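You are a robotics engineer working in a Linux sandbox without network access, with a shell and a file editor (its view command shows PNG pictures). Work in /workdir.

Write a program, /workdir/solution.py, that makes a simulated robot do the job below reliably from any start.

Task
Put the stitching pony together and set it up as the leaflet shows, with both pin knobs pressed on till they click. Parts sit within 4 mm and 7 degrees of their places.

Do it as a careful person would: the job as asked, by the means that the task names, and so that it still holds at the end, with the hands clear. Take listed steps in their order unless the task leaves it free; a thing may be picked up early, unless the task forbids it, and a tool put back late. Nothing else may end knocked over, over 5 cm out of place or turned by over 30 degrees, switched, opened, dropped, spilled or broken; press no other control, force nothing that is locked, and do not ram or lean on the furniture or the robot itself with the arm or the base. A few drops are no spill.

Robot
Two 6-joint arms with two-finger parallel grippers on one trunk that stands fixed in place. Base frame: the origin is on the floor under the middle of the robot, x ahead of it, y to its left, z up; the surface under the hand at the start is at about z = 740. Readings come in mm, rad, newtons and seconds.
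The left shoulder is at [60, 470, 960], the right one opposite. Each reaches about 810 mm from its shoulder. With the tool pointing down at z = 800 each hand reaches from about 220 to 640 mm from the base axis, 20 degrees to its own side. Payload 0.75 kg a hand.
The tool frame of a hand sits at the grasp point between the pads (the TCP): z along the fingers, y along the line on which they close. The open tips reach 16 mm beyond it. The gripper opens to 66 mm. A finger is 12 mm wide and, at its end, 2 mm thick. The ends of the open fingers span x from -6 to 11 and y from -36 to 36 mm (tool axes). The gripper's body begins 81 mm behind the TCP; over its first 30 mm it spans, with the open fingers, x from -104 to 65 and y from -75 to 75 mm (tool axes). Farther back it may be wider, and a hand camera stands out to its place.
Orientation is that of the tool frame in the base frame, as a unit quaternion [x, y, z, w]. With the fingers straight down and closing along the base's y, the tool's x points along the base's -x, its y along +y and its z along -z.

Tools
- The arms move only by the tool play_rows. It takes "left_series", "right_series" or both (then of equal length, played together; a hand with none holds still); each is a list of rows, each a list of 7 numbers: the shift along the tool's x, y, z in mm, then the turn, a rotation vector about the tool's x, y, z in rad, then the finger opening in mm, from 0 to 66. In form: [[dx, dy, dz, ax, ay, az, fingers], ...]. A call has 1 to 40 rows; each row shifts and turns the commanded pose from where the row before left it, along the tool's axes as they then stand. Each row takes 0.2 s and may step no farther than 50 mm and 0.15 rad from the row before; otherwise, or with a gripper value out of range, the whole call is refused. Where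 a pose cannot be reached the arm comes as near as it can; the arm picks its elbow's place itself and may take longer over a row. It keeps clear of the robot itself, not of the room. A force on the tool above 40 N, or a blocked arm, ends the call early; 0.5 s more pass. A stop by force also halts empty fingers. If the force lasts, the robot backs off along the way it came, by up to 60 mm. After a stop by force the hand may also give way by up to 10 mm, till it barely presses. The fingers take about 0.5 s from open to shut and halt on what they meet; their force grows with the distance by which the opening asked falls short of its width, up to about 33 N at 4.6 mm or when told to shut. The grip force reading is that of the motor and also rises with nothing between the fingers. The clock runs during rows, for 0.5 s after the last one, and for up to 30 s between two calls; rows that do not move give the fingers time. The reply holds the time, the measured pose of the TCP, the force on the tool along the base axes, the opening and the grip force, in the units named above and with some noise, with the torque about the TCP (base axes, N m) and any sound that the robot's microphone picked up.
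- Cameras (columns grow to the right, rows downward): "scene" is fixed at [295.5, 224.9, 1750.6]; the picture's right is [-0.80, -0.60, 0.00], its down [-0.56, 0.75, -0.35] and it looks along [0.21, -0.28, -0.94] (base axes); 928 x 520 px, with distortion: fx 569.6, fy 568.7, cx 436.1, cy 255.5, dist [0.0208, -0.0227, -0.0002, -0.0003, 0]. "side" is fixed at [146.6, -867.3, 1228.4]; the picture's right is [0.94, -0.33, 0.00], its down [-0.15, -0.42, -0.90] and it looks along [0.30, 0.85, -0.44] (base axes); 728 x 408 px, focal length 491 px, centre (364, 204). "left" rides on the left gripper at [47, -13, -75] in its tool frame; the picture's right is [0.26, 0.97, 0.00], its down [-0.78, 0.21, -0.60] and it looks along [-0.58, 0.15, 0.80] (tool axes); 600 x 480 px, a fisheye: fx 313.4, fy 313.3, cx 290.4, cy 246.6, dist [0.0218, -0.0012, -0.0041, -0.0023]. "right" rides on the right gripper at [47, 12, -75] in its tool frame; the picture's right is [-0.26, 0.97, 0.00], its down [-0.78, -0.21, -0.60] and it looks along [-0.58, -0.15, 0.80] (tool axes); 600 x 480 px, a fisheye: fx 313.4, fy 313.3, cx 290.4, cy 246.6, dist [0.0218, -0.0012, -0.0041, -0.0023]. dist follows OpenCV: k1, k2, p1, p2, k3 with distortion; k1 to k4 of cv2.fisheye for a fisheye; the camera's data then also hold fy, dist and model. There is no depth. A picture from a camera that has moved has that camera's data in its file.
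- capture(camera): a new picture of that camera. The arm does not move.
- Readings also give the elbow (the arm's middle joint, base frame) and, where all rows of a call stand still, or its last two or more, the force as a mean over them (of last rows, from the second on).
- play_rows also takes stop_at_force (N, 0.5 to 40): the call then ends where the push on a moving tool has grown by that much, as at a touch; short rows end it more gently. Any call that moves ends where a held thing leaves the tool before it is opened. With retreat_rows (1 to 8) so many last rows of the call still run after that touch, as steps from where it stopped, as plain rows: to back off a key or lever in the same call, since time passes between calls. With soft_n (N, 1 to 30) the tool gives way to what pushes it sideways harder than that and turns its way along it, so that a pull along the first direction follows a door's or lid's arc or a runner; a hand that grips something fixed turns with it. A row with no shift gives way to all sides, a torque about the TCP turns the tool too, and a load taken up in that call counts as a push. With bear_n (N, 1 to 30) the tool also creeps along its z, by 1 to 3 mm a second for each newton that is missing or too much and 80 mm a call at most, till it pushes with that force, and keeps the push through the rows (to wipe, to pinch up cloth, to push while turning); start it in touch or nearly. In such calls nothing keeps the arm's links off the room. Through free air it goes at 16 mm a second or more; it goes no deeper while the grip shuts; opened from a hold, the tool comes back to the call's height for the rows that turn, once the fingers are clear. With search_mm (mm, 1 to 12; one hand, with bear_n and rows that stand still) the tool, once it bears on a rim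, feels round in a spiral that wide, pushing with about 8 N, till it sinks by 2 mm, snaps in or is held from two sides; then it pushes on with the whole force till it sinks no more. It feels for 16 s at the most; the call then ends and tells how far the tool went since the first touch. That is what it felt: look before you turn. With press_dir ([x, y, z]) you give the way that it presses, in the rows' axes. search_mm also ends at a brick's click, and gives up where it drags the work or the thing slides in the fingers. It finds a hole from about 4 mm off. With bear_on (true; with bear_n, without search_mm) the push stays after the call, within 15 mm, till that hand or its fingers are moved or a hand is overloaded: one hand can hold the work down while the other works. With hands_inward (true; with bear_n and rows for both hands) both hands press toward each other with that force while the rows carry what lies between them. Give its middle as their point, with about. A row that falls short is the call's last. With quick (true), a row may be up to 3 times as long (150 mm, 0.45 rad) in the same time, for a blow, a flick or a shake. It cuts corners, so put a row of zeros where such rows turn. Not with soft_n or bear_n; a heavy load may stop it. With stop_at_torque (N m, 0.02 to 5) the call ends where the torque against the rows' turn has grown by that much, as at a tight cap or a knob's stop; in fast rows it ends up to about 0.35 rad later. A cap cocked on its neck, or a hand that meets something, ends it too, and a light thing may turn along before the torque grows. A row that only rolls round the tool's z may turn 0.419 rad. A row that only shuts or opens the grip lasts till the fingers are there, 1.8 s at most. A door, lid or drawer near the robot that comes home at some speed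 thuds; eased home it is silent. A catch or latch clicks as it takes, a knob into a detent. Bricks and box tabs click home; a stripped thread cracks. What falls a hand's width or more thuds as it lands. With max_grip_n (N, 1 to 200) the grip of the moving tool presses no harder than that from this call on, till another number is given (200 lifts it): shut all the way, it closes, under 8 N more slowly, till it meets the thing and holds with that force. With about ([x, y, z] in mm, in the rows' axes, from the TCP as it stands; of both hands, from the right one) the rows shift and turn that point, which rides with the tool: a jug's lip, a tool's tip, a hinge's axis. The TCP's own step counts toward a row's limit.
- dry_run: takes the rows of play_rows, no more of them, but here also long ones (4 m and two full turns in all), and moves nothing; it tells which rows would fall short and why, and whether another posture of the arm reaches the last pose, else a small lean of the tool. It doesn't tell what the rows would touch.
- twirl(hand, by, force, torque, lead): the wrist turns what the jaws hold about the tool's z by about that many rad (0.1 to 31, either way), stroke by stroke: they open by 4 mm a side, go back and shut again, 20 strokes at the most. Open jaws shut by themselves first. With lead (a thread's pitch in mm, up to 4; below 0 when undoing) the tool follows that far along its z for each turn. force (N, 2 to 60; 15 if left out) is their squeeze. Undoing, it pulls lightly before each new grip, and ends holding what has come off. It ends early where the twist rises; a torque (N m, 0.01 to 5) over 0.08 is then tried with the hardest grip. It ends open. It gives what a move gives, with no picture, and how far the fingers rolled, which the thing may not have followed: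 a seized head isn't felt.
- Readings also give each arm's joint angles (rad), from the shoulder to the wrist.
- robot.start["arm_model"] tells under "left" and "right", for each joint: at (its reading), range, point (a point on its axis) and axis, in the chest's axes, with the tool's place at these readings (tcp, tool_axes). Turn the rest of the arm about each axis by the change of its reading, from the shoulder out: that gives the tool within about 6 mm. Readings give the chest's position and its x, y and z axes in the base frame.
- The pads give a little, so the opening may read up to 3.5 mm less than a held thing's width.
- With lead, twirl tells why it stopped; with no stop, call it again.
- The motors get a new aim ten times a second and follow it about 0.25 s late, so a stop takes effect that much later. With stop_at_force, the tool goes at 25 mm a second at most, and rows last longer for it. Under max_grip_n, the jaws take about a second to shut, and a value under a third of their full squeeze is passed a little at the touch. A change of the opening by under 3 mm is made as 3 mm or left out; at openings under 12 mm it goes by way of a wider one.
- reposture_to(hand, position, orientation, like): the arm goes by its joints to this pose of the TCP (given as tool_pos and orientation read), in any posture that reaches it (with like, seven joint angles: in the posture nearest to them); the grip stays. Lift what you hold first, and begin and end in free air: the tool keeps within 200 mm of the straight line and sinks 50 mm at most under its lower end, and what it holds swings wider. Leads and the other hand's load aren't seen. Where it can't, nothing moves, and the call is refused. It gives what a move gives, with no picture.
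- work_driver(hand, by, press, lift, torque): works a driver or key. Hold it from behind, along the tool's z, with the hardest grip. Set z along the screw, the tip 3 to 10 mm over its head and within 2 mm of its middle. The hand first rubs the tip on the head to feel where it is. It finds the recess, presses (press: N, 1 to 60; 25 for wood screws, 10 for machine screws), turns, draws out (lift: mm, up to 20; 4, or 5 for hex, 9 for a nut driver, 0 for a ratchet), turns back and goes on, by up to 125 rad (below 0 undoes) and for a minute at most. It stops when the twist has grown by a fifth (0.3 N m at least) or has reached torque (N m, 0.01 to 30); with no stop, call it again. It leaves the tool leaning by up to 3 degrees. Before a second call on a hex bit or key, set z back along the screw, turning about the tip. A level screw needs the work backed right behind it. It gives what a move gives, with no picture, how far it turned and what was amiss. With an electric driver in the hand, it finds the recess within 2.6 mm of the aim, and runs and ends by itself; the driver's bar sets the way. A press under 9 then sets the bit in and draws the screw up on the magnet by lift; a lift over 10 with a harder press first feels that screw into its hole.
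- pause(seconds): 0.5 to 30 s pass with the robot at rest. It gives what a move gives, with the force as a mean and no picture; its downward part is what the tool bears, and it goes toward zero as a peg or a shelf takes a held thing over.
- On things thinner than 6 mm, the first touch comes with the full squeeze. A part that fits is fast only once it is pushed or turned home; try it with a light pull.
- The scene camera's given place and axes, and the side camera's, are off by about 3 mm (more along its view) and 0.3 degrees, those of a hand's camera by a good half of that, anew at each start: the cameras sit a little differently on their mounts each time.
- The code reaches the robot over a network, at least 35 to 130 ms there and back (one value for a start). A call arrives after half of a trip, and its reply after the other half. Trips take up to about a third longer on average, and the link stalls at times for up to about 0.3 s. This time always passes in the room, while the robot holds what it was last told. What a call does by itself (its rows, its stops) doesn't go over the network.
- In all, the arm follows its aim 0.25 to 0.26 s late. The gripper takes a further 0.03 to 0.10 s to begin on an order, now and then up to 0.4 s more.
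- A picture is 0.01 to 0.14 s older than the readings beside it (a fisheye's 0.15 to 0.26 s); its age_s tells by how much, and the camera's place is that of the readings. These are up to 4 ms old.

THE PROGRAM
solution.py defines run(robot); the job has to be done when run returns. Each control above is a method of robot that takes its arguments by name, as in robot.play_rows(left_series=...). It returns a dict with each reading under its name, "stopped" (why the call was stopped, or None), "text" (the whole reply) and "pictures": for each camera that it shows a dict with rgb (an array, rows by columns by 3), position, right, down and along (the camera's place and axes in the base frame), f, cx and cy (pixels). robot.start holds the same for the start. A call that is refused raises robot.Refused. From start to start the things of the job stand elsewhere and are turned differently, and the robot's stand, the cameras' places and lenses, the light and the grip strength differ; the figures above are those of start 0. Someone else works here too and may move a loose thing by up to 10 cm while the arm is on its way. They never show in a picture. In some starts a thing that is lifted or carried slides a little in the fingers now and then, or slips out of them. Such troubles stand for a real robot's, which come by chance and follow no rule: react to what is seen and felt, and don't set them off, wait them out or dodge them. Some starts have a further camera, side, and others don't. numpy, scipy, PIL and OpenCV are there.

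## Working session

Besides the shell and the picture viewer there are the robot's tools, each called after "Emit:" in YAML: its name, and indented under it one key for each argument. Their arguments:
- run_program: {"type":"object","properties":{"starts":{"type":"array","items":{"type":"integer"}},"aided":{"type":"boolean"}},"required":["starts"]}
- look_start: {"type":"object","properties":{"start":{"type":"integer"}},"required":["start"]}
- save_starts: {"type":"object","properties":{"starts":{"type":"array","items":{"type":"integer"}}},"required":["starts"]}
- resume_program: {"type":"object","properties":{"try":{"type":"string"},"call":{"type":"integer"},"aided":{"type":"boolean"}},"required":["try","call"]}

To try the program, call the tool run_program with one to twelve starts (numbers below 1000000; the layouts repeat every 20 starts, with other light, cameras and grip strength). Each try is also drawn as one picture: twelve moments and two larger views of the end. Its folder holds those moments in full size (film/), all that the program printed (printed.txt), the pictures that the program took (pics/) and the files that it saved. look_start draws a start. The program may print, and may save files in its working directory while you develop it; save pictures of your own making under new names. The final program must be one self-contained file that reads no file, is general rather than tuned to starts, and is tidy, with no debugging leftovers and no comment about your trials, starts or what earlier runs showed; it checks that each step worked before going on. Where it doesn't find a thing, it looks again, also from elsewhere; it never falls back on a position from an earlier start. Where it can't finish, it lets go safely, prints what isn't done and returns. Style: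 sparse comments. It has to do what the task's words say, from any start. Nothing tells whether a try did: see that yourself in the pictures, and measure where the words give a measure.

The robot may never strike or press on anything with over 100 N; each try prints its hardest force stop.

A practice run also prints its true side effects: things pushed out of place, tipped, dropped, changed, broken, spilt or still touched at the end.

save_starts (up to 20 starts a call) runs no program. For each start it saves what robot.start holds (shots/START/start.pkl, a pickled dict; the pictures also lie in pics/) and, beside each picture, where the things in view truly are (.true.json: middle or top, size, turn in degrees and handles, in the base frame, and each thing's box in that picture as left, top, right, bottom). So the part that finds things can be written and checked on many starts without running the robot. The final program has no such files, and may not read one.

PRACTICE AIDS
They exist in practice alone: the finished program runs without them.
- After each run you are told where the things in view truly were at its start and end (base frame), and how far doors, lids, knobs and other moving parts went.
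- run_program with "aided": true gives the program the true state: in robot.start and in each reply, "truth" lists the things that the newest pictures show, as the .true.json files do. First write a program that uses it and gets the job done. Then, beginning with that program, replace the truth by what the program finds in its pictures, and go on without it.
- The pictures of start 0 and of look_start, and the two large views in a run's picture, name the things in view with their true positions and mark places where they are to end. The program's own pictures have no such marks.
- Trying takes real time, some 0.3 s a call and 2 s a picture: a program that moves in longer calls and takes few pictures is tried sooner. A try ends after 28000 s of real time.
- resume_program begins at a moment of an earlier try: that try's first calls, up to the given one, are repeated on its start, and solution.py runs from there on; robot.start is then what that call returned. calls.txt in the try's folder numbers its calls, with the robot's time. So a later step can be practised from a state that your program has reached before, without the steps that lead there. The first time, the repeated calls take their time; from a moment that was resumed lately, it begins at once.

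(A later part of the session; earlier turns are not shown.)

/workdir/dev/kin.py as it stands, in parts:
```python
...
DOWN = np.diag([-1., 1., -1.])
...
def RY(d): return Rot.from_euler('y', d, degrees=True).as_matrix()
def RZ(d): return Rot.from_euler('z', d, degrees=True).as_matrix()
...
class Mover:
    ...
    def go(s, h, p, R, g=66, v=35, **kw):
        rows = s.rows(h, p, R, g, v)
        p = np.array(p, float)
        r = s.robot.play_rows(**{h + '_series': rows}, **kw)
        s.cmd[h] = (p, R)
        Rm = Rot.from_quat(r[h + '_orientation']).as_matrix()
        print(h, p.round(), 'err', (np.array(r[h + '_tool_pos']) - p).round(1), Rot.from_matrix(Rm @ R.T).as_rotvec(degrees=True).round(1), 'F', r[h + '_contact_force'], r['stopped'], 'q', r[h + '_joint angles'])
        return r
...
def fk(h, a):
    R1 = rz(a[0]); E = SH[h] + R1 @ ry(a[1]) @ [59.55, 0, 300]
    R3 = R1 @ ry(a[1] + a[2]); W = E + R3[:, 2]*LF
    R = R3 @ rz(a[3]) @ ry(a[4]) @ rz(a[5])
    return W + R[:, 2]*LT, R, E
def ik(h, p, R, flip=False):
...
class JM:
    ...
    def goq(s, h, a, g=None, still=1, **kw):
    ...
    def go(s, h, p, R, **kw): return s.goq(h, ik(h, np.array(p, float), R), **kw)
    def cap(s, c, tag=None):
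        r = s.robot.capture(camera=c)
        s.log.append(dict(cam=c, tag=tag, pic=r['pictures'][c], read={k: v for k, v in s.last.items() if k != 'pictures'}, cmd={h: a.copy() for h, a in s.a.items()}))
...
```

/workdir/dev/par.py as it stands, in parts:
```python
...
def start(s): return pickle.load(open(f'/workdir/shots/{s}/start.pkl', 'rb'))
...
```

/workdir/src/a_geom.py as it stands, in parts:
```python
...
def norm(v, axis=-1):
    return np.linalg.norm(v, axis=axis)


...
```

```bash
cd /workdir; cat dev/par.py dev/kin.py dev/P.py dev/build.py dev/col.py solution.py
```

```text
from P import *
WALNUT, BEECH, RED, BLACK, STEEL, CREAM, BLUE, GOLD, ORANGE, YELLOW, GREEN, BENCH = range(12)
PAR = dict(
 base=dict(L=320, W=110, H=24, px=94, py=68, top=42, jx=24.5, jw=18, jl=47, jz=12, sw=16, sl=32, sz=24, hx=-130, hy=30, hr=8, hz=8, nx=133, ny=27, nr=10, nz=6, wx=125, wy=-25, wl=36, ww=24, wz=17),
 spacer=dict(X=31, Y=44, H=82, th=16, tx=14, ty=30, hz=50, hy=21, hh=15),
 jaw=dict(t=16, Y=44, z1=105, z1i=105, z2=140, z2i=140, H=168, xo=9, xi=20, hz=58, hy=21, hh=15),
 cover=dict(X=18, Y=51, H=23),
 bar=dict(L=175, hl=60, hw=34, H=14, sw=19, sh=13, s0=18, s1=38, sy=9, cl=8, cw=13, ch=8, r=10),
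 washer=dict(X=12, Y=40, H=34, hy=21, hh=15, hz=17),
 wedge=dict(X=17, Y=20, H=56, bz=32, by=8, b0=-7.5, b1=8, t0=-1, t1=8),
 pin=dict(R=7, fh=16, r=4.5, H=77, c=1.3),
 reel=dict(R=19, f=3, r=17.5, H=49, hr=5.5),
 knob=dict(R=10.5, H=18, cz=2.5, cr=2.5),
 needle=dict(R=9, H=62, c=1.5),
 wax=dict(X=34, Y=22, H=24),
 rack=dict(L=225, W=64, H=25, s=70, s0=0, sl=47, sw=18, s2=-75, tl=32, tw=16, z=7),
 tray=dict(L=185, W=50, H=23, p0=-68, p1=-22, pr=8, n=23, nr=10, w=70, wl=15, ww=10, z=7),
)
def pieces(k, d):
    d = type('D', (), d)
    def c(m, w): return (m - w/2, m + w/2)
    if k == 'base': return [box(d.L, d.W, (0, d.H), WALNUT), box(d.px, d.py, (d.H, d.top), WALNUT), box(c(d.jx, d.jw), d.jl, (d.jz, d.top)), box(c(-d.jx, d.jw), d.jl, (d.jz, d.top)), box(d.sw, d.sl, (d.sz, d.top)),
        cylinder(d.hr, d.hz, d.H, at=(d.hx, d.hy)), cylinder(d.hr, d.hz, d.H, at=(d.hx, -d.hy)), cylinder(d.nr, d.nz, d.H, at=(d.nx, d.ny)), box(c(d.wx, d.wl), c(d.wy, d.ww), (d.wz, d.H))]
    if k == 'spacer': return [box(d.X, d.Y, (d.th, d.H), WALNUT), box(d.tx, d.ty, (0, d.th), WALNUT), box(d.X, d.hy, c(d.hz, d.hh))]
    if k == 'jaw':
        def pr(pts): return Piece([(x, y, z) for x, z in pts for y in span(d.Y)], BEECH)
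        return [pr([(-d.t/2, 0), (d.t/2, 0), (d.t/2, d.z1i), (-d.t/2, d.z1)]), pr([(d.t/2, d.z1i), (-d.t/2, d.z1), (d.xo, d.z2), (d.xi, d.z2i)]), pr([(d.xo, d.z2), (d.xi, d.z2i), (d.xo, d.H), (d.xi, d.H)]), box(d.t, d.hy, c(d.hz, d.hh))]
    if k == 'cover': return [box(d.X, d.Y, (0, d.H), RED)]
    if k == 'bar':
        x0 = -d.L/2; x1 = d.L/2
        out = [(x1 - d.hl, d.hw/2)] + [(x1 - d.r + d.r*np.sin(a), d.hw/2 - d.r + d.r*np.cos(a)) for a in np.linspace(0, np.pi/2, 6)]
        return [Piece([(x, s*y, z) for x, y in out for s in (1, -1) for z in span(d.H)], BEECH), stack([(x0, d.cw, d.ch), (x0 + d.cl, d.sw, d.sh), (x1 - d.hl, d.sw, d.sh)], BEECH, 0), box((x0 + d.s0, x0 + d.s1), d.sy, d.sh)]
    if k == 'washer': return [box(d.X, d.Y, (0, d.H), BLACK), box(d.X, d.hy, c(d.hz, d.hh))]
    if k == 'wedge': return [box(d.X, d.Y, (d.bz, d.H), WALNUT), stack([(0, (d.t0, d.t1), d.by), (d.bz, (d.b0, d.b1), d.by)], WALNUT)]
    if k == 'pin': return [cylinder(d.R, 0, d.fh, STEEL), lathe([(d.fh, d.r), (d.H - d.c, d.r), (d.H, d.r - d.c)], STEEL)]
    if k in ('reel', 'blue', 'gold'): return [cylinder(d.R, 0, d.f, CREAM), cylinder(d.r, d.f, d.H - d.f, GOLD if k == 'gold' else BLUE), cylinder(d.R, d.H - d.f, d.H, CREAM), cylinder(d.hr, 0, d.H)]
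    if k == 'knob': return [lathe([(0, d.R), (d.H - d.cz, d.R), (d.H, d.R - d.cr)], BLACK)]
    if k == 'needle': return [lathe([(0, d.R), (d.H - d.c, d.R), (d.H, d.R - d.c)], ORANGE)]
    if k == 'wax': return [box(d.X, d.Y, (0, d.H), YELLOW)]
    if k == 'rack': return [box(d.L, d.W, (0, d.H), GREEN), box(c(d.s, d.sl), d.sw, (d.z, d.H)), box(c(d.s0, d.sl), d.sw, (d.z, d.H)), box(c(d.s2, d.tl), d.tw, (d.z, d.H))]
    if k == 'tray': return [box(d.L, d.W, (0, d.H), GREEN), cylinder(d.pr, d.z, d.H, at=(d.p0, 0)), cylinder(d.pr, d.z, d.H, at=(d.p1, 0)), cylinder(d.nr, d.z, d.H, at=(d.n, 0)), box(c(d.w, d.wl), d.ww, (d.z, d.H))]
def shapes(PAR=PAR):
    S = {k: Shape(*pieces(k, d)) for k, d in PAR.items()}
    S['blue'] = S['reel']; S['gold'] = Shape(*pieces('gold', PAR['reel']))
    return S
KIND = {'stitching pony base': 'base', 'spacer block': 'spacer', 'pony jaw': 'jaw', 'leather jaw cover': 'cover', 'draw bar': 'bar', 'leather washer': 'washer', 'wedge': 'wedge', 'reel pin': 'pin', 'thread reel': 'reel', 'needle case': 'needle', 'beeswax block': 'wax', 'pin knob': 'knob'}
import json, pickle
def truth(s): return json.load(open(f'/workdir/shots/{s % 20}/pics/000_scene.true.json'))['things']
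def start(s): return pickle.load(open(f'/workdir/shots/{s}/start.pkl', 'rb'))
def upright(t, S):
    R = rz(t['yaw']*DEG); return pose(np.array(t['centre']) - R @ S[KIND[t['name']]].middle, R)
def overlay(pic, C, bodies, scale=3, crop=None, img=None):
    lens = Lens(pic); im = cv2.resize((pic['rgb'] if img is None else img)[:, :, ::-1], None, fx=scale, fy=scale, interpolation=cv2.INTER_CUBIC)
    for sh, T in bodies:
        Pw = apply(T, sh.points); o = C[:3, 3]; d = unit(Pw - o)
        keep = ~sh.smooth | (((sh.n1 @ T[:3, :3].T)*d).sum(1)*((sh.n2 @ T[:3, :3].T)*d).sum(1) < 0)
        Pw = Pw[keep]; d = d[keep]
        vis = cast(bodies, o, d)[0] > norm(Pw - o) - 1.
        Pc = apply(inv(C), Pw[vis]); Pc = Pc[Pc[:, 2] > 5]
        for u, v in (lens.project(Pc) + .5)*scale - .5:
            cv2.circle(im, (int(u*16), int(v*16)), 12, (255, 255, 0), -1, cv2.LINE_AA, 4)
    if crop: im = im[crop[1]*scale:crop[3]*scale, crop[0]*scale:crop[2]*scale]
    return im
import numpy as np
from scipy.spatial.transform import Rotation as Rot
DOWN = np.diag([-1., 1., -1.])
def RX(d): return Rot.from_euler('x', d, degrees=True).as_matrix()
def RY(d): return Rot.from_euler('y', d, degrees=True).as_matrix()
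def RZ(d): return Rot.from_euler('z', d, degrees=True).as_matrix()
SH = {'left': np.array([60., 470, 960]), 'right': np.array([60., -470, 960])}
def tilted(h, p, tilt, roll=0):
    d = np.array(p, float) - SH[h]
    return RZ(np.degrees(np.arctan2(d[1], d[0]))) @ RY(-tilt) @ DOWN @ RZ(roll)
class Mover:
    def __init__(s, robot):
        s.robot = robot
        s.cmd = {h: (np.array(robot.start[h + '_tool_pos']), Rot.from_quat(robot.start[h + '_orientation']).as_matrix()) for h in ('left', 'right')}
    def rows(s, h, p, R, g, v=35):
        p0, R0 = s.cmd[h]
        p = np.array(p, float)
        rv = Rot.from_matrix(R0.T @ R).as_rotvec()
        n = int(max(1, np.ceil(np.linalg.norm(p - p0) / v), np.ceil(np.linalg.norm(rv) / 0.12)))
        rows = []
        Rc = R0
        for i in range(n):
            rows.append([float(x) for x in [*(Rc.T @ (p - p0) / n), *(rv / n), g]])
            Rc = Rc @ Rot.from_rotvec(rv / n).as_matrix()
        return rows
    def go(s, h, p, R, g=66, v=35, **kw):
        rows = s.rows(h, p, R, g, v)
        p = np.array(p, float)
        r = s.robot.play_rows(**{h + '_series': rows}, **kw)
        s.cmd[h] = (p, R)
        Rm = Rot.from_quat(r[h + '_orientation']).as_matrix()
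        print(h, p.round(), 'err', (np.array(r[h + '_tool_pos']) - p).round(1), Rot.from_matrix(Rm @ R.T).as_rotvec(degrees=True).round(1), 'F', r[h + '_contact_force'], r['stopped'], 'q', r[h + '_joint angles'])
        return r
def rz(a): c, s = np.cos(a), np.sin(a); return np.array([[c, -s, 0], [s, c, 0], [0, 0, 1.]])
def ry(a): c, s = np.cos(a), np.sin(a); return np.array([[c, 0, s], [0, 1., 0], [-s, 0, c]])
LU = np.hypot(59.55, 300); AU = np.arctan2(59.55, 300); LF = 300.; LT = 199.7
def canon(h, q):
    s = -1 if h == 'left' else 1
    return np.array([s*q[0], q[1], q[3], s*q[4], q[5], s*q[6]])
def fk(h, a):
    R1 = rz(a[0]); E = SH[h] + R1 @ ry(a[1]) @ [59.55, 0, 300]
    R3 = R1 @ ry(a[1] + a[2]); W = E + R3[:, 2]*LF
    R = R3 @ rz(a[3]) @ ry(a[4]) @ rz(a[5])
    return W + R[:, 2]*LT, R, E
def ik(h, p, R, flip=False):
    W = p - R[:, 2]*LT - SH[h]
    a0 = np.arctan2(W[1], W[0]); r = np.hypot(W[0], W[1]); d = np.hypot(r, W[2])
    b = np.arccos(np.clip((d*d - LU*LU - LF*LF)/(2*LU*LF), -1, 1))
    a1 = np.arctan2(r, W[2]) - np.arctan2(LF*np.sin(b), LU + LF*np.cos(b)) - AU
    a2 = b + AU
    M = (rz(a0) @ ry(a1 + a2)).T @ R
    s = -1 if flip else 1
    return np.array([a0, a1, a2, np.arctan2(s*M[1, 2], s*M[0, 2]), s*np.arccos(np.clip(M[2, 2], -1, 1)), np.arctan2(s*M[2, 1], -s*M[2, 0])])
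def jac(h, a):
    R1 = rz(a[0]); S = SH[h]; E = S + R1 @ ry(a[1]) @ [59.55, 0, 300]
    R3 = R1 @ ry(a[1] + a[2]); W = E + R3[:, 2]*LF
    R4 = R3 @ rz(a[3]); R = R4 @ ry(a[4]) @ rz(a[5]); P = W + R[:, 2]*LT
    ax = np.array([[0, 0, 1.], R1[:, 1], R1[:, 1], R3[:, 2], R4[:, 1], R[:, 2]])
    return np.vstack([np.cross(ax, P - np.array([S, S, E, W, W, W])).T, ax.T])
LO = np.array([-3.05, -1.81, 0.22, -3.0, -1.8, -3.0]); HI = np.array([3.05, 1.2, 3.1, 3.0, 2.15, 3.0])
CAMP = {'left': np.array([47., -13, -75]), 'right': np.array([47., 12, -75])}
class JM:
    def __init__(s, robot):
        s.robot = robot; s.cmd = {}; s.a = {}; s.log = []; s.g = {'left': 66, 'right': 66}; s.last = robot.start
        for h in ('left', 'right'):
            s.a[h] = canon(h, robot.start['arm_model'][h]['at']); s.cmd[h] = fk(h, s.a[h])[:2]
    def goq(s, h, a, g=None, still=1, **kw):
        if g is not None: s.g[h] = g
        a0 = s.a[h]
        for n in range(1, 200):
            P = [s.cmd[h]] + [fk(h, a0 + (a - a0)*(i + 1)/n)[:2] for i in range(n)]
            rows = [[*(R0.T @ (p1 - p0)), *Rot.from_matrix(R0.T @ R1).as_rotvec(), s.g[h]] for (p0, R0), (p1, R1) in zip(P, P[1:])]
            A = np.array(rows)
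            if np.linalg.norm(A[:, :3], axis=1).max() < 45 and np.linalg.norm(A[:, 3:6], axis=1).max() < .145 and np.abs(a - a0).max()/n < .2: break
        rows = [[float(x) for x in r] for r in rows] + [[0, 0, 0, 0, 0, 0, s.g[h]]]*still
        for i in range(0, len(rows), 40):
            r = s.robot.play_rows(**{h + '_series': rows[i:i + 40]}, **kw)
        s.a[h] = a.copy(); s.cmd[h] = P[-1]; s.last = r
        e = canon(h, r[h + '_joint angles']) - a
        if np.abs(e).max() > .08 or r['stopped']: print('!!', h, e.round(2), r['stopped'])
        return r
    def go(s, h, p, R, **kw): return s.goq(h, ik(h, np.array(p, float), R), **kw)
    def cap(s, c, tag=None):
        r = s.robot.capture(camera=c)
        s.log.append(dict(cam=c, tag=tag, pic=r['pictures'][c], read={k: v for k, v in s.last.items() if k != 'pictures'}, cmd={h: a.copy() for h, a in s.a.items()}))
def reach(h, p, R):
    a = ik(h, np.array(p, float), R)
    return a if np.linalg.norm(fk(h, a)[0] - p) < .5 and (a > LO).all() and (a < HI).all() and a[4] > .25 else None
import glob as _g
for _f in sorted(_g.glob('/workdir/src/[a-z]_*.py')): exec(compile(open(_f).read(), _f, 'exec'))
np.set_printoptions(suppress=True, precision=2, linewidth=200)
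import glob,sys
def source(): return '\n\n'.join(open(f).read().rstrip('\n')+'\n' for f in sorted(glob.glob('/workdir/src/[a-z]_*.py')))
if __name__=='__main__': open('/workdir/solution.py','w').write(source())
from par import *
NAMES='WALNUT, BEECH, RED, BLACK, STEEL, CREAM, BLUE, GOLD, ORANGE, YELLOW, GREEN, BENCH'.split(', ')
def labels(v, C, bodies, step=1, er=2, blockers=()):
    W,H=v.lens.size; g=np.stack(np.meshgrid(np.arange(0,W,step),np.arange(0,H,step)),-1)
    d=v.lens.rays(g.reshape(-1,2))@C[:3,:3].T
    mat=np.concatenate([cast(bodies,C[:3,3],d[i:i+20000])[2] for i in range(0,len(d),20000)])
    p=C[:3,3]+d*((740-C[2,3])/np.minimum(d[:,2],-1e-6))[:,None]
    mat[(mat<0)&(p[:,0]>270)&(p[:,0]<660)&(p[:,1]>-330)&(p[:,1]<520)]=BENCH
    if len(blockers): mat[np.concatenate([cast(blockers,C[:3,3],d[i:i+20000])[1] for i in range(0,len(d),20000)])>=0]=-1
    mat[~v.lens.sees(g.reshape(-1,2))]=-1
    mat=mat.reshape(g.shape[:2]); F=colour_features(v.image[::step,::step],v.grey); out={}
    for m in range(12):
        k=cv2.erode((mat==m).astype(np.uint8),np.ones((2*er+1,)*2,np.uint8))>0
        if k.any(): out[m]=F[k]
    return out
def gmm(X,K,rng,it=40):
    X=X.astype(float); o=np.argsort(X[:,2]); r=np.zeros((len(X),K))
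    for k,i in enumerate(np.array_split(o,K)): r[i,k]=1
    u=np.ones_like(r)
    for _ in range(it):
        out=[];D=[]
        for k in range(K):
            w=r[:,k]*u[:,k]; mu=w@X/w.sum(); d=X-mu; sl=(w*d[:,2])@d[:,:2]/(w@d[:,2]**2)
            d[:,:2]-=d[:,2:]*sl; sd=np.sqrt(w@d**2/r[:,k].sum()+np.array([.012,.012,.05])**2)
            m=((d/sd)**2).sum(1); u[:,k]=8/(5+m); D.append((1+m/5)**-4/sd.prod()*r[:,k].mean()); out.append((mu,sd,sl,r[:,k].mean()))
        D=np.array(D).T; r=D/D.sum(1,keepdims=True)
    return out
def fmt(C):
    t=lambda a:'('+', '.join(('%.2f'%x).replace('0.','.',1) if abs(x)<.995 else '%.2f'%x for x in a)+')'
    return 'COLOURS = {\n'+''.join(f'    {NAMES[m]}: ['+(',\n'+' '*(7+len(NAMES[m]))).join('('+', '.join(t(a) for a in b[:3])+')' for b in bl)+'],\n' for m,bl in C.items())+'}\n'
import sys, time, pickle, json, os
sys.path.insert(0, '/workdir/dev')
from kin import *
def run(robot):
    M = JM(robot); rng = np.random.default_rng(0)
    S = int(os.getcwd().split('start')[-1]) % 20
    T = json.load(open(f'/workdir/shots/{S}/pics/000_scene.true.json'))['things']
    M.go('left', [250, 560, 1080], DOWN); M.go('right', [250, -560, 1080], DOWN)
    M.cap('scene'); M.cap('side')
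    C = np.array([t['centre'] for t in T]); top = np.array([t['foot_top_z'][1] for t in T]); rad = np.array([max(t['size'][:2] if t['tilt'] < 20 else t['size'])/2 for t in T])
    def safe(p, R):
        pts = np.array([[x, y, z] for x, y, z in [(0, 36, 16), (0, -36, 16), (0, 50, -30), (0, -50, -30)] + [(x, y, -81) for x in (-104, -20, 65) for y in (-75, 0, 75)]]) @ R.T + p
        d = np.linalg.norm(pts[:, None, :2] - C[None, :, :2], axis=2) - rad
        return not ((d < 45) & (pts[:, None, 2] < top + 35)).any() and pts[:, 2].min() > 795 and (pts[:, 0] < 660 + (pts[:, 2] - 740)*.55).all()
    for h in ('left', 'right'):
        M.go(h, SH[h] + [300, -200 if h == 'left' else 200, 60], DOWN)
        want = [(t['name'], np.array(t['centre'])) for t in T]
        b = want[0][1]; want += [('bend', b + [0, 110, 0]), ('bend', b - [0, 110, 0])]
        for name, c in sorted(want, key=lambda w: -abs(w[1][1])):
            if (c[1] > 0) != (h == 'left') and 'base' not in name: continue
            got = []
            for k in range(4000):
                R = tilted(h, c, rng.uniform(0, 40), rng.uniform(-130, 130))
                d = rng.uniform(130, 150 + k/40)
                ax = np.array([-0.45, 0.12 if h == 'left' else -0.12, 0.88]); ax /= np.linalg.norm(ax)
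                p = c - R @ (CAMP[h] + d*ax)
                a = reach(h, p, R)
                if a is None or not safe(p, R) or any((R @ ax) @ v > .85 for v, _, _, _ in got): continue
                got.append((R @ ax, p, R, a))
                if len(got) == (3 if name in ('pony jaw', 'spacer block', 'wedge', 'draw bar', 'leather washer', 'bend') else 2): break
            for _, p, R, a in got:
                up = a.copy(); up[1] -= .3
                M.goq(h, up, still=0); M.goq(h, a, still=2); M.cap(h, name); M.goq(h, up, still=0)
        M.go(h, SH[h] + [190, 90 if h == 'left' else -90, 120], DOWN)
    pickle.dump(M.log, open('log.pkl', 'wb'))
```

View /workdir/start0/pics/000_scene.png

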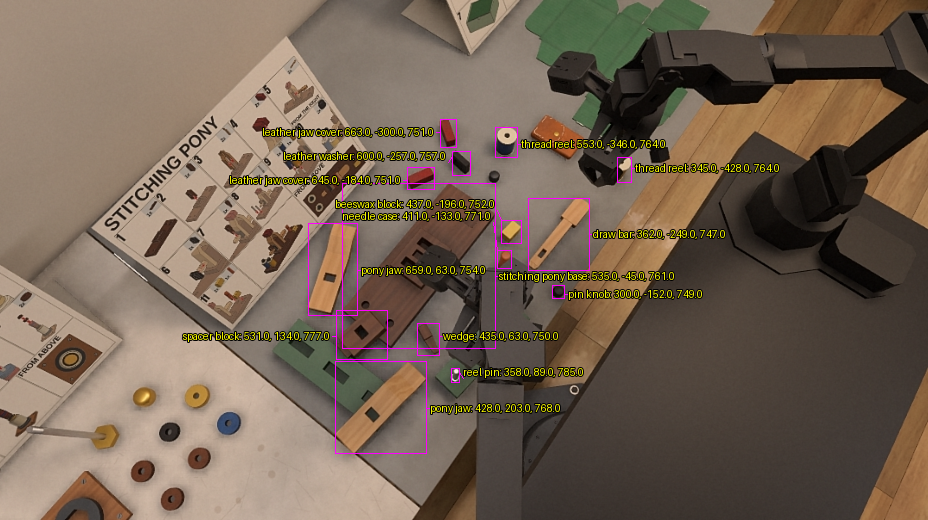

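View /workdir/start0/pics/000_side.png

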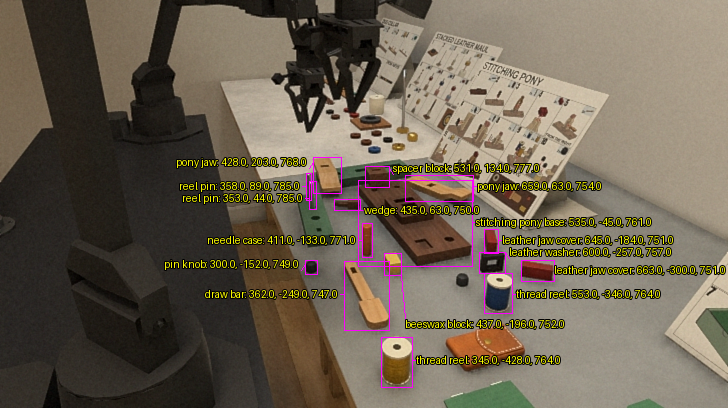

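```bash
cd /workdir; cat shots/0/pics/000_scene.true.json | head -c 5000; ls runs/008_start0 runs/008_start0/pics | head -40; cat /tmp/crop.py
```

```text
{"time_s": 0.0, "things": [{"name": "stitching pony base", "centre": [535.0, -45.0, 761.0], "size": [320.0, 110.0, 42.0], "yaw": -90.0, "tilt": 0, "foot_top_z": [740.0, 782.0], "box": [342, 183, 495, 348]}, {"name": "spacer block", "centre": [531.0, 134.0, 777.0], "size": [31.0, 44.0, 82.0], "yaw": -90.0, "tilt": 82, "foot_top_z": [755.0, 799.0], "box": [336, 310, 387, 359]}, {"name": "pony jaw", "centre": [659.0, 63.0, 754.0], "size": [28.0, 44.0, 168.0], "yaw": 113.0, "tilt": 90, "foot_top_z": [740.0, 768.0], "box": [308, 223, 357, 315]}, {"name": "leather jaw cover", "centre": [645.0, -184.0, 751.0], "size": [18.0, 51.0, 23.0], "yaw": -26.0, "tilt": 0, "foot_top_z": [740.0, 763.0], "box": [407, 167, 434, 189]}, {"name": "pony jaw", "centre": [428.0, 203.0, 768.0], "size": [28.0, 44.0, 168.0], "yaw": 91.0, "tilt": 87, "foot_top_z": [750.0, 785.0], "box": [335, 361, 426, 453]}, {"name": "leather jaw cover", "centre": [663.0, -300.0, 751.0], "size": [18.0, 51.0, 23.0], "yaw": -126.0, "tilt": 0, "foot_top_z": [740.0, 763.0], "box": [440, 119, 456, 147]}, {"name": "draw bar", "centre": [362.0, -249.0, 747.0], "size": [175.0, 34.0, 14.0], "yaw": -92.0, "tilt": 0, "foot_top_z": [740.0, 754.0], "box": [528, 198, 589, 270]}, {"name": "leather washer", "centre": [600.0, -257.0, 757.0], "size": [12.0, 40.0, 34.0], "yaw": -99.0, "tilt": 0, "foot_top_z": [740.0, 774.0], "box": [452, 151, 470, 175]}, {"name": "wedge", "centre": [435.0, 63.0, 750.0], "size": [17.0, 20.0, 56.0], "yaw": 66.0, "tilt": 90, "foot_top_z": [740.0, 760.0], "box": [417, 323, 439, 355]}, {"name": "reel pin", "centre": [358.0, 89.0, 785.0], "size": [14.0, 14.0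, 77.0], "yaw": -97.0, "tilt": 0, "foot_top_z": [747.0, 824.0], "box": [451, 368, 459, 382]}, {"name": "thread reel", "centre": [345.0, -428.0, 764.0], "size": [38.0, 38.0, 49.0], "yaw": 180.0, "tilt": 0, "foot_top_z": [740.0, 789.0], "box": [617, 157, 631, 182]}, {"name": "reel pin", "centre": [353.0, 44.0, 785.0], "size": [14.0, 14.0, 77.0], "yaw": -97.0, "tilt": 0, "foot_top_z": [747.0, 824.0]}, {"name": "thread reel", "centre": [553.0, -346.0, 764.0], "size": [38.0, 38.0, 49.0], "yaw": 63.0, "tilt": 0, "foot_top_z": [740.0, 789.0], "box": [495, 127, 517, 157]}, {"name": "needle case", "centre": [411.0, -133.0, 771.0], "size": [18.0, 18.0, 62.0], "yaw": 128.0, "tilt": 0, "foot_top_z": [740.0, 802.0], "box": [497, 250, 511, 268]}, {"name": "beeswax block", "centre": [437.0, -196.0, 752.0], "size": [34.0, 22.0, 24.0], "yaw": 84.0, "tilt": 0, "foot_top_z": [740.0, 764.0], "box": [501, 220, 521, 243]}, {"name": "pin knob", "centre": [300.0, -152.0, 749.0], "size": [21.0, 21.0, 18.0], "yaw": -7.0, "tilt": 0, "foot_top_z": [740.0, 758.0], "box": [552, 285, 564, 298]}]}runs/008_start0:
calls.txt
film
film.png
log.pkl
pics
printed.txt
solution.py

runs/008_start0/pics:
000_left.json
000_left.png
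000_right.json
000_right.png
000_scene.json
000_scene.png
000_side.json
000_side.png
004_scene.json
004_scene.png
005_side.json
005_side.png
010_left.json
010_left.png
015_left.json
015_left.png
020_left.json
020_left.png
025_left.json
025_left.png
030_left.json
030_left.png
035_left.json
035_left.png
040_left.json
040_left.png
045_left.json
045_left.png
050_left.json
050_left.png
import sys,cv2
f=sys.argv[1]; x0,y0,x1,y1=map(int,sys.argv[2:6]); s=float(sys.argv[6]); o=sys.argv[7]
im=cv2.imread(f)[y0:y1,x0:x1]
cv2.imwrite(o,cv2.resize(im,None,fx=s,fy=s,interpolation=cv2.INTER_CUBIC))
```

```bash
cd /workdir/dev; cat > /tmp/mont.py <<'E'
import pickle,sys,cv2,numpy as np
L=pickle.load(open(sys.argv[1],'rb')); idx=eval(sys.argv[2]); out=sys.argv[3]; cols=int(sys.argv[4]) if len(sys.argv)>4 else 3
ims=[]
for i in idx:
    im=cv2.resize(L[i]['pic']['rgb'][:,:,::-1],(600,480)).copy(); cv2.putText(im,f"{i} {L[i]['cam']} {L[i]['tag']}",(5,18),0,.6,(0,255,255),2); ims.append(im)
while len(ims)%cols: ims.append(ims[0]*0)
cv2.imwrite(out,np.vstack([np.hstack(ims[i:i+cols]) for i in range(0,len(ims),cols)]))
E
python3 - <<'E'
import pickle
for s in (0,2,12):
    L=pickle.load(open(f'/workdir/runs/008_start{s}/log.pkl','rb')); print(s,[(i,l['cam'][0],l['tag']) for i,l in enumerate(L)])
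E
python3 /tmp/mont.py ../runs/008_start2/log.pkl "[2,5,8,11,14,17]" ../v/a.png
```

```text
0 [(0, 's', None), (1, 's', None), (2, 'l', 'pony jaw'), (3, 'l', 'pony jaw'), (4, 'l', 'pony jaw'), (5, 'l', 'spacer block'), (6, 'l', 'spacer block'), (7, 'l', 'spacer block'), (8, 'l', 'reel pin'), (9, 'l', 'reel pin'), (10, 'l', 'bend'), (11, 'l', 'bend'), (12, 'l', 'bend'), (13, 'l', 'pony jaw'), (14, 'l', 'pony jaw'), (15, 'l', 'pony jaw'), (16, 'l', 'wedge'), (17, 'l', 'wedge'), (18, 'l', 'wedge'), (19, 'l', 'stitching pony base'), (20, 'l', 'stitching pony base'), (21, 'l', 'reel pin'), (22, 'l', 'reel pin'), (23, 'r', 'thread reel'), (24, 'r', 'thread reel'), (25, 'r', 'thread reel'), (26, 'r', 'thread reel'), (27, 'r', 'leather jaw cover'), (28, 'r', 'leather jaw cover'), (29, 'r', 'leather washer'), (30, 'r', 'leather washer'), (31, 'r', 'leather washer'), (32, 'r', 'draw bar'), (33, 'r', 'draw bar'), (34, 'r', 'draw bar'), (35, 'r', 'beeswax block'), (36, 'r', 'beeswax block'), (37, 'r', 'leather jaw cover'), (38, 'r', 'leather jaw cover'), (39, 'r', 'bend'), (40, 'r', 'bend'), (41, 'r', 'bend'), (42, 'r', 'pin knob'), (43, 'r', 'pin knob'), (44, 'r', 'needle case'), (45, 'r', 'needle case'), (46, 'r', 'stitching pony base'), (47, 'r', 'stitching pony base')]
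2 [(0, 's', None), (1, 's', None), (2, 'l', 'spacer block'), (3, 'l', 'spacer block'), (4, 'l', 'spacer block'), (5, 'l', 'pony jaw'), (6, 'l', 'pony jaw'), (7, 'l', 'pony jaw'), (8, 'l', 'pony jaw'), (9, 'l', 'pony jaw'), (10, 'l', 'pony jaw'), (11, 'l', 'reel pin'), (12, 'l', 'reel pin'), (13, 'l', 'reel pin'), (14, 'l', 'reel pin'), (15, 'l', 'bend'), (16, 'l', 'bend'), (17, 'l', 'bend'), (18, 'l', 'leather washer'), (19, 'l', 'leather washer'), (20, 'l', 'leather washer'), (21, 'l', 'pin knob'), (22, 'l', 'pin knob'), (23, 'l', 'stitching pony base'), (24, 'l', 'stitching pony base'), (25, 'r', 'leather jaw cover'), (26, 'r', 'leather jaw cover'), (27, 'r', 'thread reel'), (28, 'r', 'thread reel'), (29, 'r', 'thread reel'), (30, 'r', 'thread reel'), (31, 'r', 'leather jaw cover'), (32, 'r', 'leather jaw cover'), (33, 'r', 'draw bar'), (34, 'r', 'draw bar'), (35, 'r', 'draw bar'), (36, 'r', 'needle case'), (37, 'r', 'needle case'), (38, 'r', 'bend'), (39, 'r', 'bend'), (40, 'r', 'bend'), (41, 'r', 'beeswax block'), (42, 'r', 'beeswax block'), (43, 'r', 'wedge'), (44, 'r', 'wedge'), (45, 'r', 'wedge'), (46, 'r', 'stitching pony base'), (47, 'r', 'stitching pony base')]
12 [(0, 's', None), (1, 's', None), (2, 'l', 'spacer block'), (3, 'l', 'spacer block'), (4, 'l', 'spacer block'), (5, 'l', 'pony jaw'), (6, 'l', 'pony jaw'), (7, 'l', 'pony jaw'), (8, 'l', 'reel pin'), (9, 'l', 'reel pin'), (10, 'l', 'pony jaw'), (11, 'l', 'pony jaw'), (12, 'l', 'pony jaw'), (13, 'l', 'reel pin'), (14, 'l', 'reel pin'), (15, 'l', 'bend'), (16, 'l', 'bend'), (17, 'l', 'bend'), (18, 'l', 'wedge'), (19, 'l', 'wedge'), (20, 'l', 'wedge'), (21, 'l', 'stitching pony base'), (22, 'l', 'stitching pony base'), (23, 'l', 'leather jaw cover'), (24, 'l', 'leather jaw cover'), (25, 'r', 'thread reel'),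 (26, 'r', 'thread reel'), (27, 'r', 'leather jaw cover'), (28, 'r', 'leather jaw cover'), (29, 'r', 'leather washer'), (30, 'r', 'leather washer'), (31, 'r', 'leather washer'), (32, 'r', 'beeswax block'), (33, 'r', 'beeswax block'), (34, 'r', 'needle case'), (35, 'r', 'needle case'), (36, 'r', 'draw bar'), (37, 'r', 'draw bar'), (38, 'r', 'draw bar'), (39, 'r', 'bend'), (40, 'r', 'bend'), (41, 'r', 'bend'), (42, 'r', 'thread reel'), (43, 'r', 'thread reel'), (44, 'r', 'pin knob'), (45, 'r', 'pin knob'), (46, 'r', 'stitching pony base'), (47, 'r', 'stitching pony base')]
```

View /workdir/v/a.png

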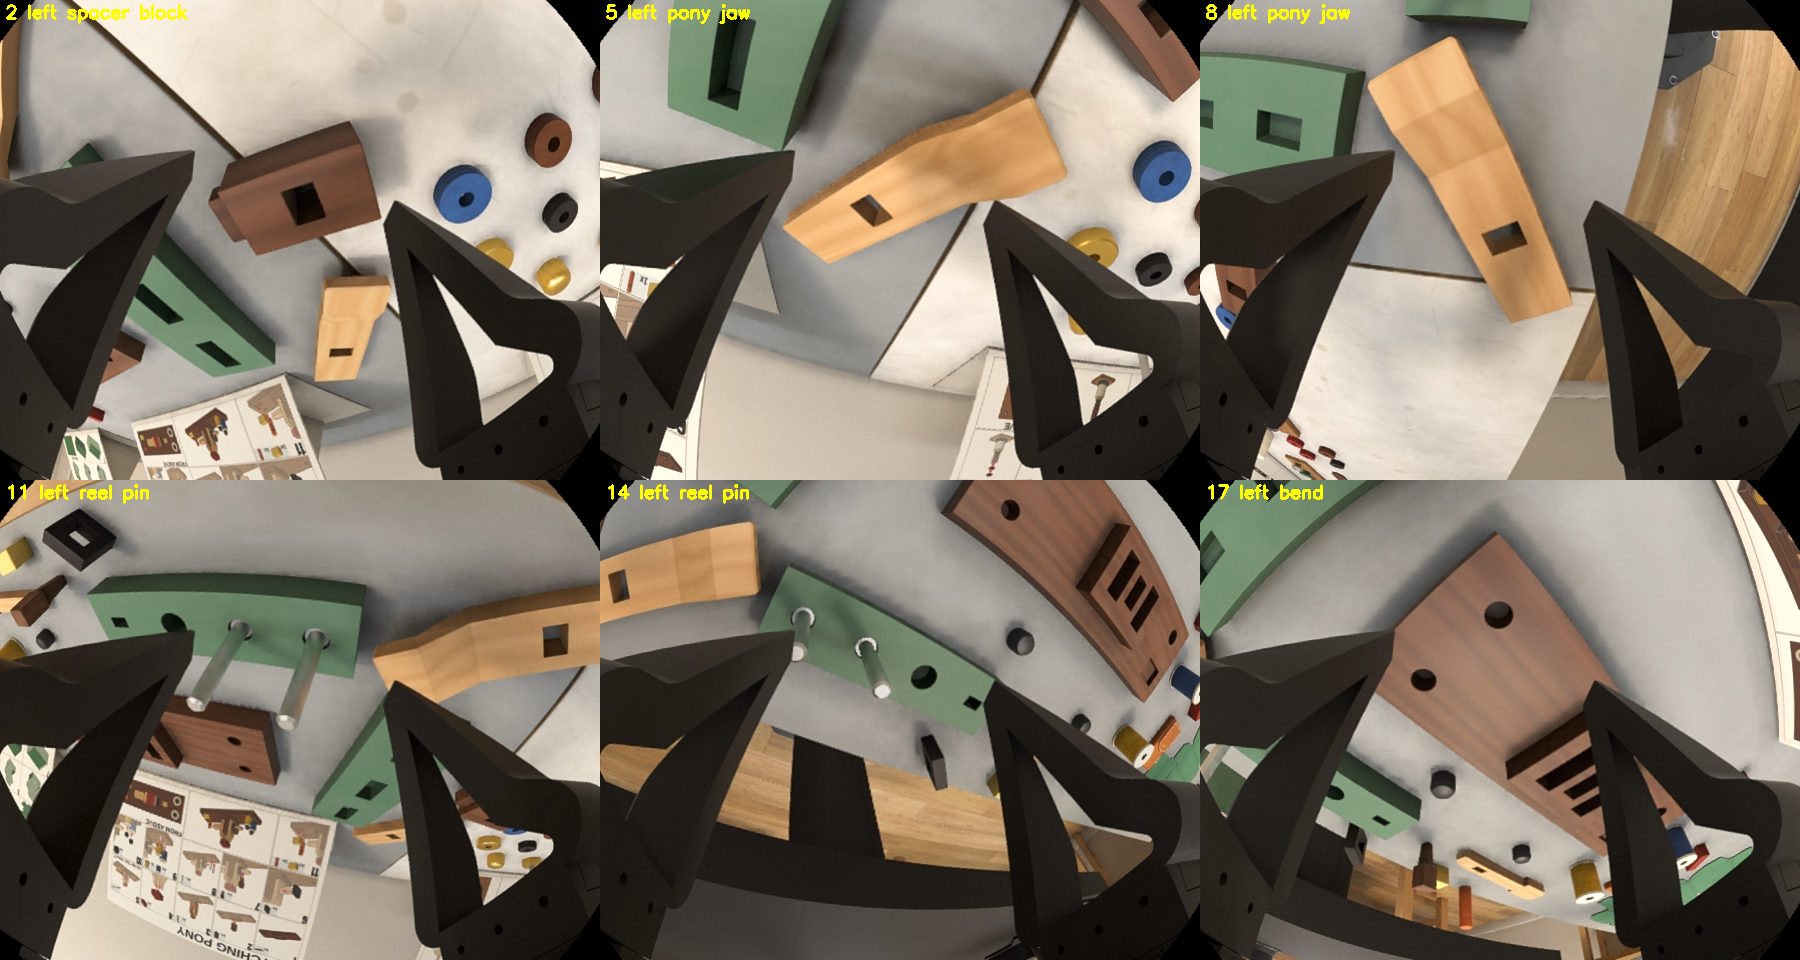

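```bash
cd /workdir; cat > solution.py <<'E'
import sys, time, pickle, json, os
sys.path.insert(0, '/workdir/dev')
from kin import *
def run(robot):
    M = JM(robot)
    M.go('left', [450, 600, 930], DOWN @ RZ(0)); M.go('right', [450, -560, 1000], DOWN)
    for g in (66, 52, 38, 24, 12, 0):
        for h in ('left', 'right'):
            M.goq(h, M.a[h], g=g, still=4); M.cap(h, ('open', g))
    p = robot.start['pictures']['side']
    c, al, ri, dn = (np.array(p[k], float) for k in ('position', 'along', 'right', 'down'))
    z = ri / np.linalg.norm(ri); x = dn - z * (dn @ z); x /= np.linalg.norm(x)
    R0 = np.c_[x, np.cross(z, x), z]
    tcp = c + al * 330 + ri * 170 - dn * 10
    print(tcp, ik('right', tcp, R0))
    M.go('right', [450, -560, 1100], DOWN @ RY(60), g=50)
    for roll in (0, 45, 90, 135, -45, -90):
        a = ik('right', tcp, R0 @ RZ(roll)); print(a, fk('right', a)[0])
        M.goq('right', a, still=2); M.cap('side', ('roll', roll))
    pickle.dump(M.log, open('log.pkl', 'wb'))
E
cd dev; python3 - <<'E'
from kin import *
import pickle
p=pickle.load(open('/workdir/shots/0/start.pkl','rb'))['pictures']['side']
c, al, ri, dn = (np.array(p[k], float) for k in ('position', 'along', 'right', 'down'))
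z = ri / np.linalg.norm(ri); x = dn - z * (dn @ z); x /= np.linalg.norm(x)
R0 = np.c_[x, np.cross(z, x), z]
for d,r,u in ((330,170,10),(400,200,60),(450,200,80),(450,250,100)):
    tcp = c + al * d + ri * r - dn * u
    a=ik('right',tcp,R0); print(tcp.round(), a.round(2), fk('right',a)[0].round(), fk('right',a)[2].round())
E
```

```text
[ 407. -641. 1092.] [-0.58 -0.39  2.55  2.73  0.64  3.02] [ 407. -641. 1092.] [  11. -438. 1260.]
[ 464. -571. 1106.] [-0.16 -0.32  2.44 -2.8   0.58  2.4 ] [ 464. -571. 1106.] [  24. -464. 1264.]
[ 482. -520. 1102.] [ 0.07 -0.25  2.4  -2.47  0.69  2.13] [ 482. -520. 1102.] [  43. -471. 1265.]
[ 532. -529. 1120.] [ 0.03 -0.13  2.2  -2.47  0.62  2.11] [ 532. -529. 1120.] [  81. -469. 1265.]
```

```bash
cd /workdir; python3 - <<'E'
s=open('solution.py').read()
i=s.index('    tcp = c + al')
s=s[:i]+'''    tcp = c + al * 380 + ri * 190 - dn * 50
    M.go('right', [450, -560, 1100], DOWN, g=50)
    a = ik('right', tcp, R0, True); print(a)
    r = robot.reposture_to(hand='right', position=[float(v) for v in tcp], orientation=[float(v) for v in Rot.from_matrix(R0).as_quat()], like=[float(v) for v in (a[0], a[1], 0, a[2], a[3], a[4], a[5])])
    print(r['text'])
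    M.a['right'] = a; M.cmd['right'] = (tcp, R0)
    for roll in (-90, -45, 0, 45, 90, 135, 180):
        b = a.copy(); b[5] += np.radians(roll)
        M.goq('right', b, still=2); M.cap('side', ('roll', roll))
    pickle.dump(M.log, open('log.pkl', 'wb'))
'''
open('solution.py','w').write(s)
E
```

```text
(no output)
```

Emit:
run_program:
  starts: [0]

```text
start 0: the program ran to its end; ended at 49 s after 42 calls; force stops 0; side effects: none; picture: runs/009_start0/film.png
truly, at the start (base frame, mm): stitching pony base middle [535.0, -45.0, 761.0], turned -90.0 degrees; spacer block middle [531.0, 134.0, 777.0], turned -90.0 degrees; pony jaw middle [659.0, 63.0, 754.0], turned 113.0 degrees; leather jaw cover middle [645.0, -184.0, 751.0], turned -26.0 degrees; pony jaw middle [428.0, 203.0, 768.0], turned 91.0 degrees; leather jaw cover middle [663.0, -300.0, 751.0], turned -126.0 degrees; draw bar middle [362.0, -249.0, 747.0], turned -92.0 degrees; leather washer middle [600.0, -257.0, 757.0], turned -99.0 degrees; wedge middle [435.0, 63.0, 750.0], turned 66.0 degrees; reel pin middle [358.0, 89.0, 785.0], turned -97.0 degrees; thread reel middle [345.0, -428.0, 764.0], turned 180.0 degrees; reel pin middle [353.0, 44.0, 785.0], turned -97.0 degrees; thread reel middle [553.0, -346.0, 764.0], turned 63.0 degrees; needle case middle [411.0, -133.0, 771.0], turned 128.0 degrees; beeswax block middle [437.0, -196.0, 752.0], turned 84.0 degrees; pin knob middle [300.0, -152.0, 749.0], turned -7.0 degrees
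truly, at the end (base frame, mm): stitching pony base middle [535.0, -45.0, 761.0], turned -90.0 degrees; spacer block middle [531.0, 134.0, 777.0], turned -90.0 degrees; pony jaw middle [659.0, 63.0, 754.0], turned 113.0 degrees; leather jaw cover middle [645.0, -184.0, 751.0], turned -26.0 degrees; pony jaw middle [428.0, 203.0, 768.0], turned 91.0 degrees; leather jaw cover middle [663.0, -300.0, 751.0], turned -126.0 degrees; draw bar middle [362.0, -249.0, 747.0], turned -92.0 degrees; leather washer middle [600.0, -257.0, 757.0], turned -99.0 degrees; wedge middle [435.0, 63.0, 750.0], turned 66.0 degrees; reel pin middle [358.0, 89.0, 785.0], turned -97.0 degrees; thread reel middle [345.0, -428.0, 764.0], turned 180.0 degrees; reel pin middle [353.0, 44.0, 785.0], turned -97.0 degrees; thread reel middle [553.0, -346.0, 764.0], turned 63.0 degrees; needle case middle [411.0, -133.0, 771.0], turned 128.0 degrees; beeswax block middle [437.0, -196.0, 752.0], turned 84.0 degrees; pin knob middle [300.0, -152.0, 749.0], turned -7.0 degrees
[-0.25518585 -0.36288005  2.48016393  0.16376416 -0.55248652 -0.59651145]
t: 32.6
left_tool_pos: [448.3, 598.0, 921.9]
left_orientation: [-0.002, 1.0, -0.012, -0.007]
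left_contact_force: [1.9, 0.0, -0.8]
left_wrist_torque: [-0.05, 0.02, 0.02]
left_gripper_width: 0.0
left_grasp_force: 25.6
left_joint angles: [-0.328, 0.262, 0.0, 1.695, 0.021, 1.208, -0.332]
left_elbow: [188.1, 514.0, 1234.1]
right_tool_pos: [449.4, -588.8, 1096.4]
right_orientation: [-0.043, 0.715, -0.272, 0.643]
right_contact_force: [5.3, -3.1, -1.4]
right_wrist_torque: [-0.02, 0.17, 0.03]
right_gripper_width: 50.2
right_grasp_force: 0.0
right_joint angles: [-0.253, -0.344, 0.0, 2.482, 0.169, -0.546, -0.602]
right_elbow: [16.0, -458.8, 1262.0]
chest position: [-0.1, -0.1, 959.7]
chest axes: [[1.0, 0.0, 0.0], [0.0, 1.0, 0.0], [0.0, 0.0, 1.0]]
```

```bash
cd /workdir; python3 /tmp/mont.py runs/009_start0/log.pkl "[0,4,10,1,5,11]" v/a.png; python3 - <<'E'
import pickle,cv2,numpy as np
L=pickle.load(open('/workdir/runs/009_start0/log.pkl','rb'))
ims=[cv2.resize((255*(l['pic']['rgb'][0:330,200:700,::-1]/255.)**.55).astype(np.uint8),None,fx=1.2,fy=1.2) for l in L[12:18]]
cv2.imwrite('/workdir/v/b.png',np.vstack([np.hstack(ims[:3]),np.hstack(ims[3:])]))
print([(l['tag'],l['read'][l['cam']+'_gripper_width']) for l in L[:12]])
E
```

```text
[(('open', 66), 65.9), (('open', 66), 65.9), (('open', 52), 52.1), (('open', 52), 52.1), (('open', 38), 38.1), (('open', 38), 38.1), (('open', 24), 24.0), (('open', 24), 24.0), (('open', 12), 11.9), (('open', 12), 11.9), (('open', 0), 0.0), (('open', 0), 0.0)]
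```

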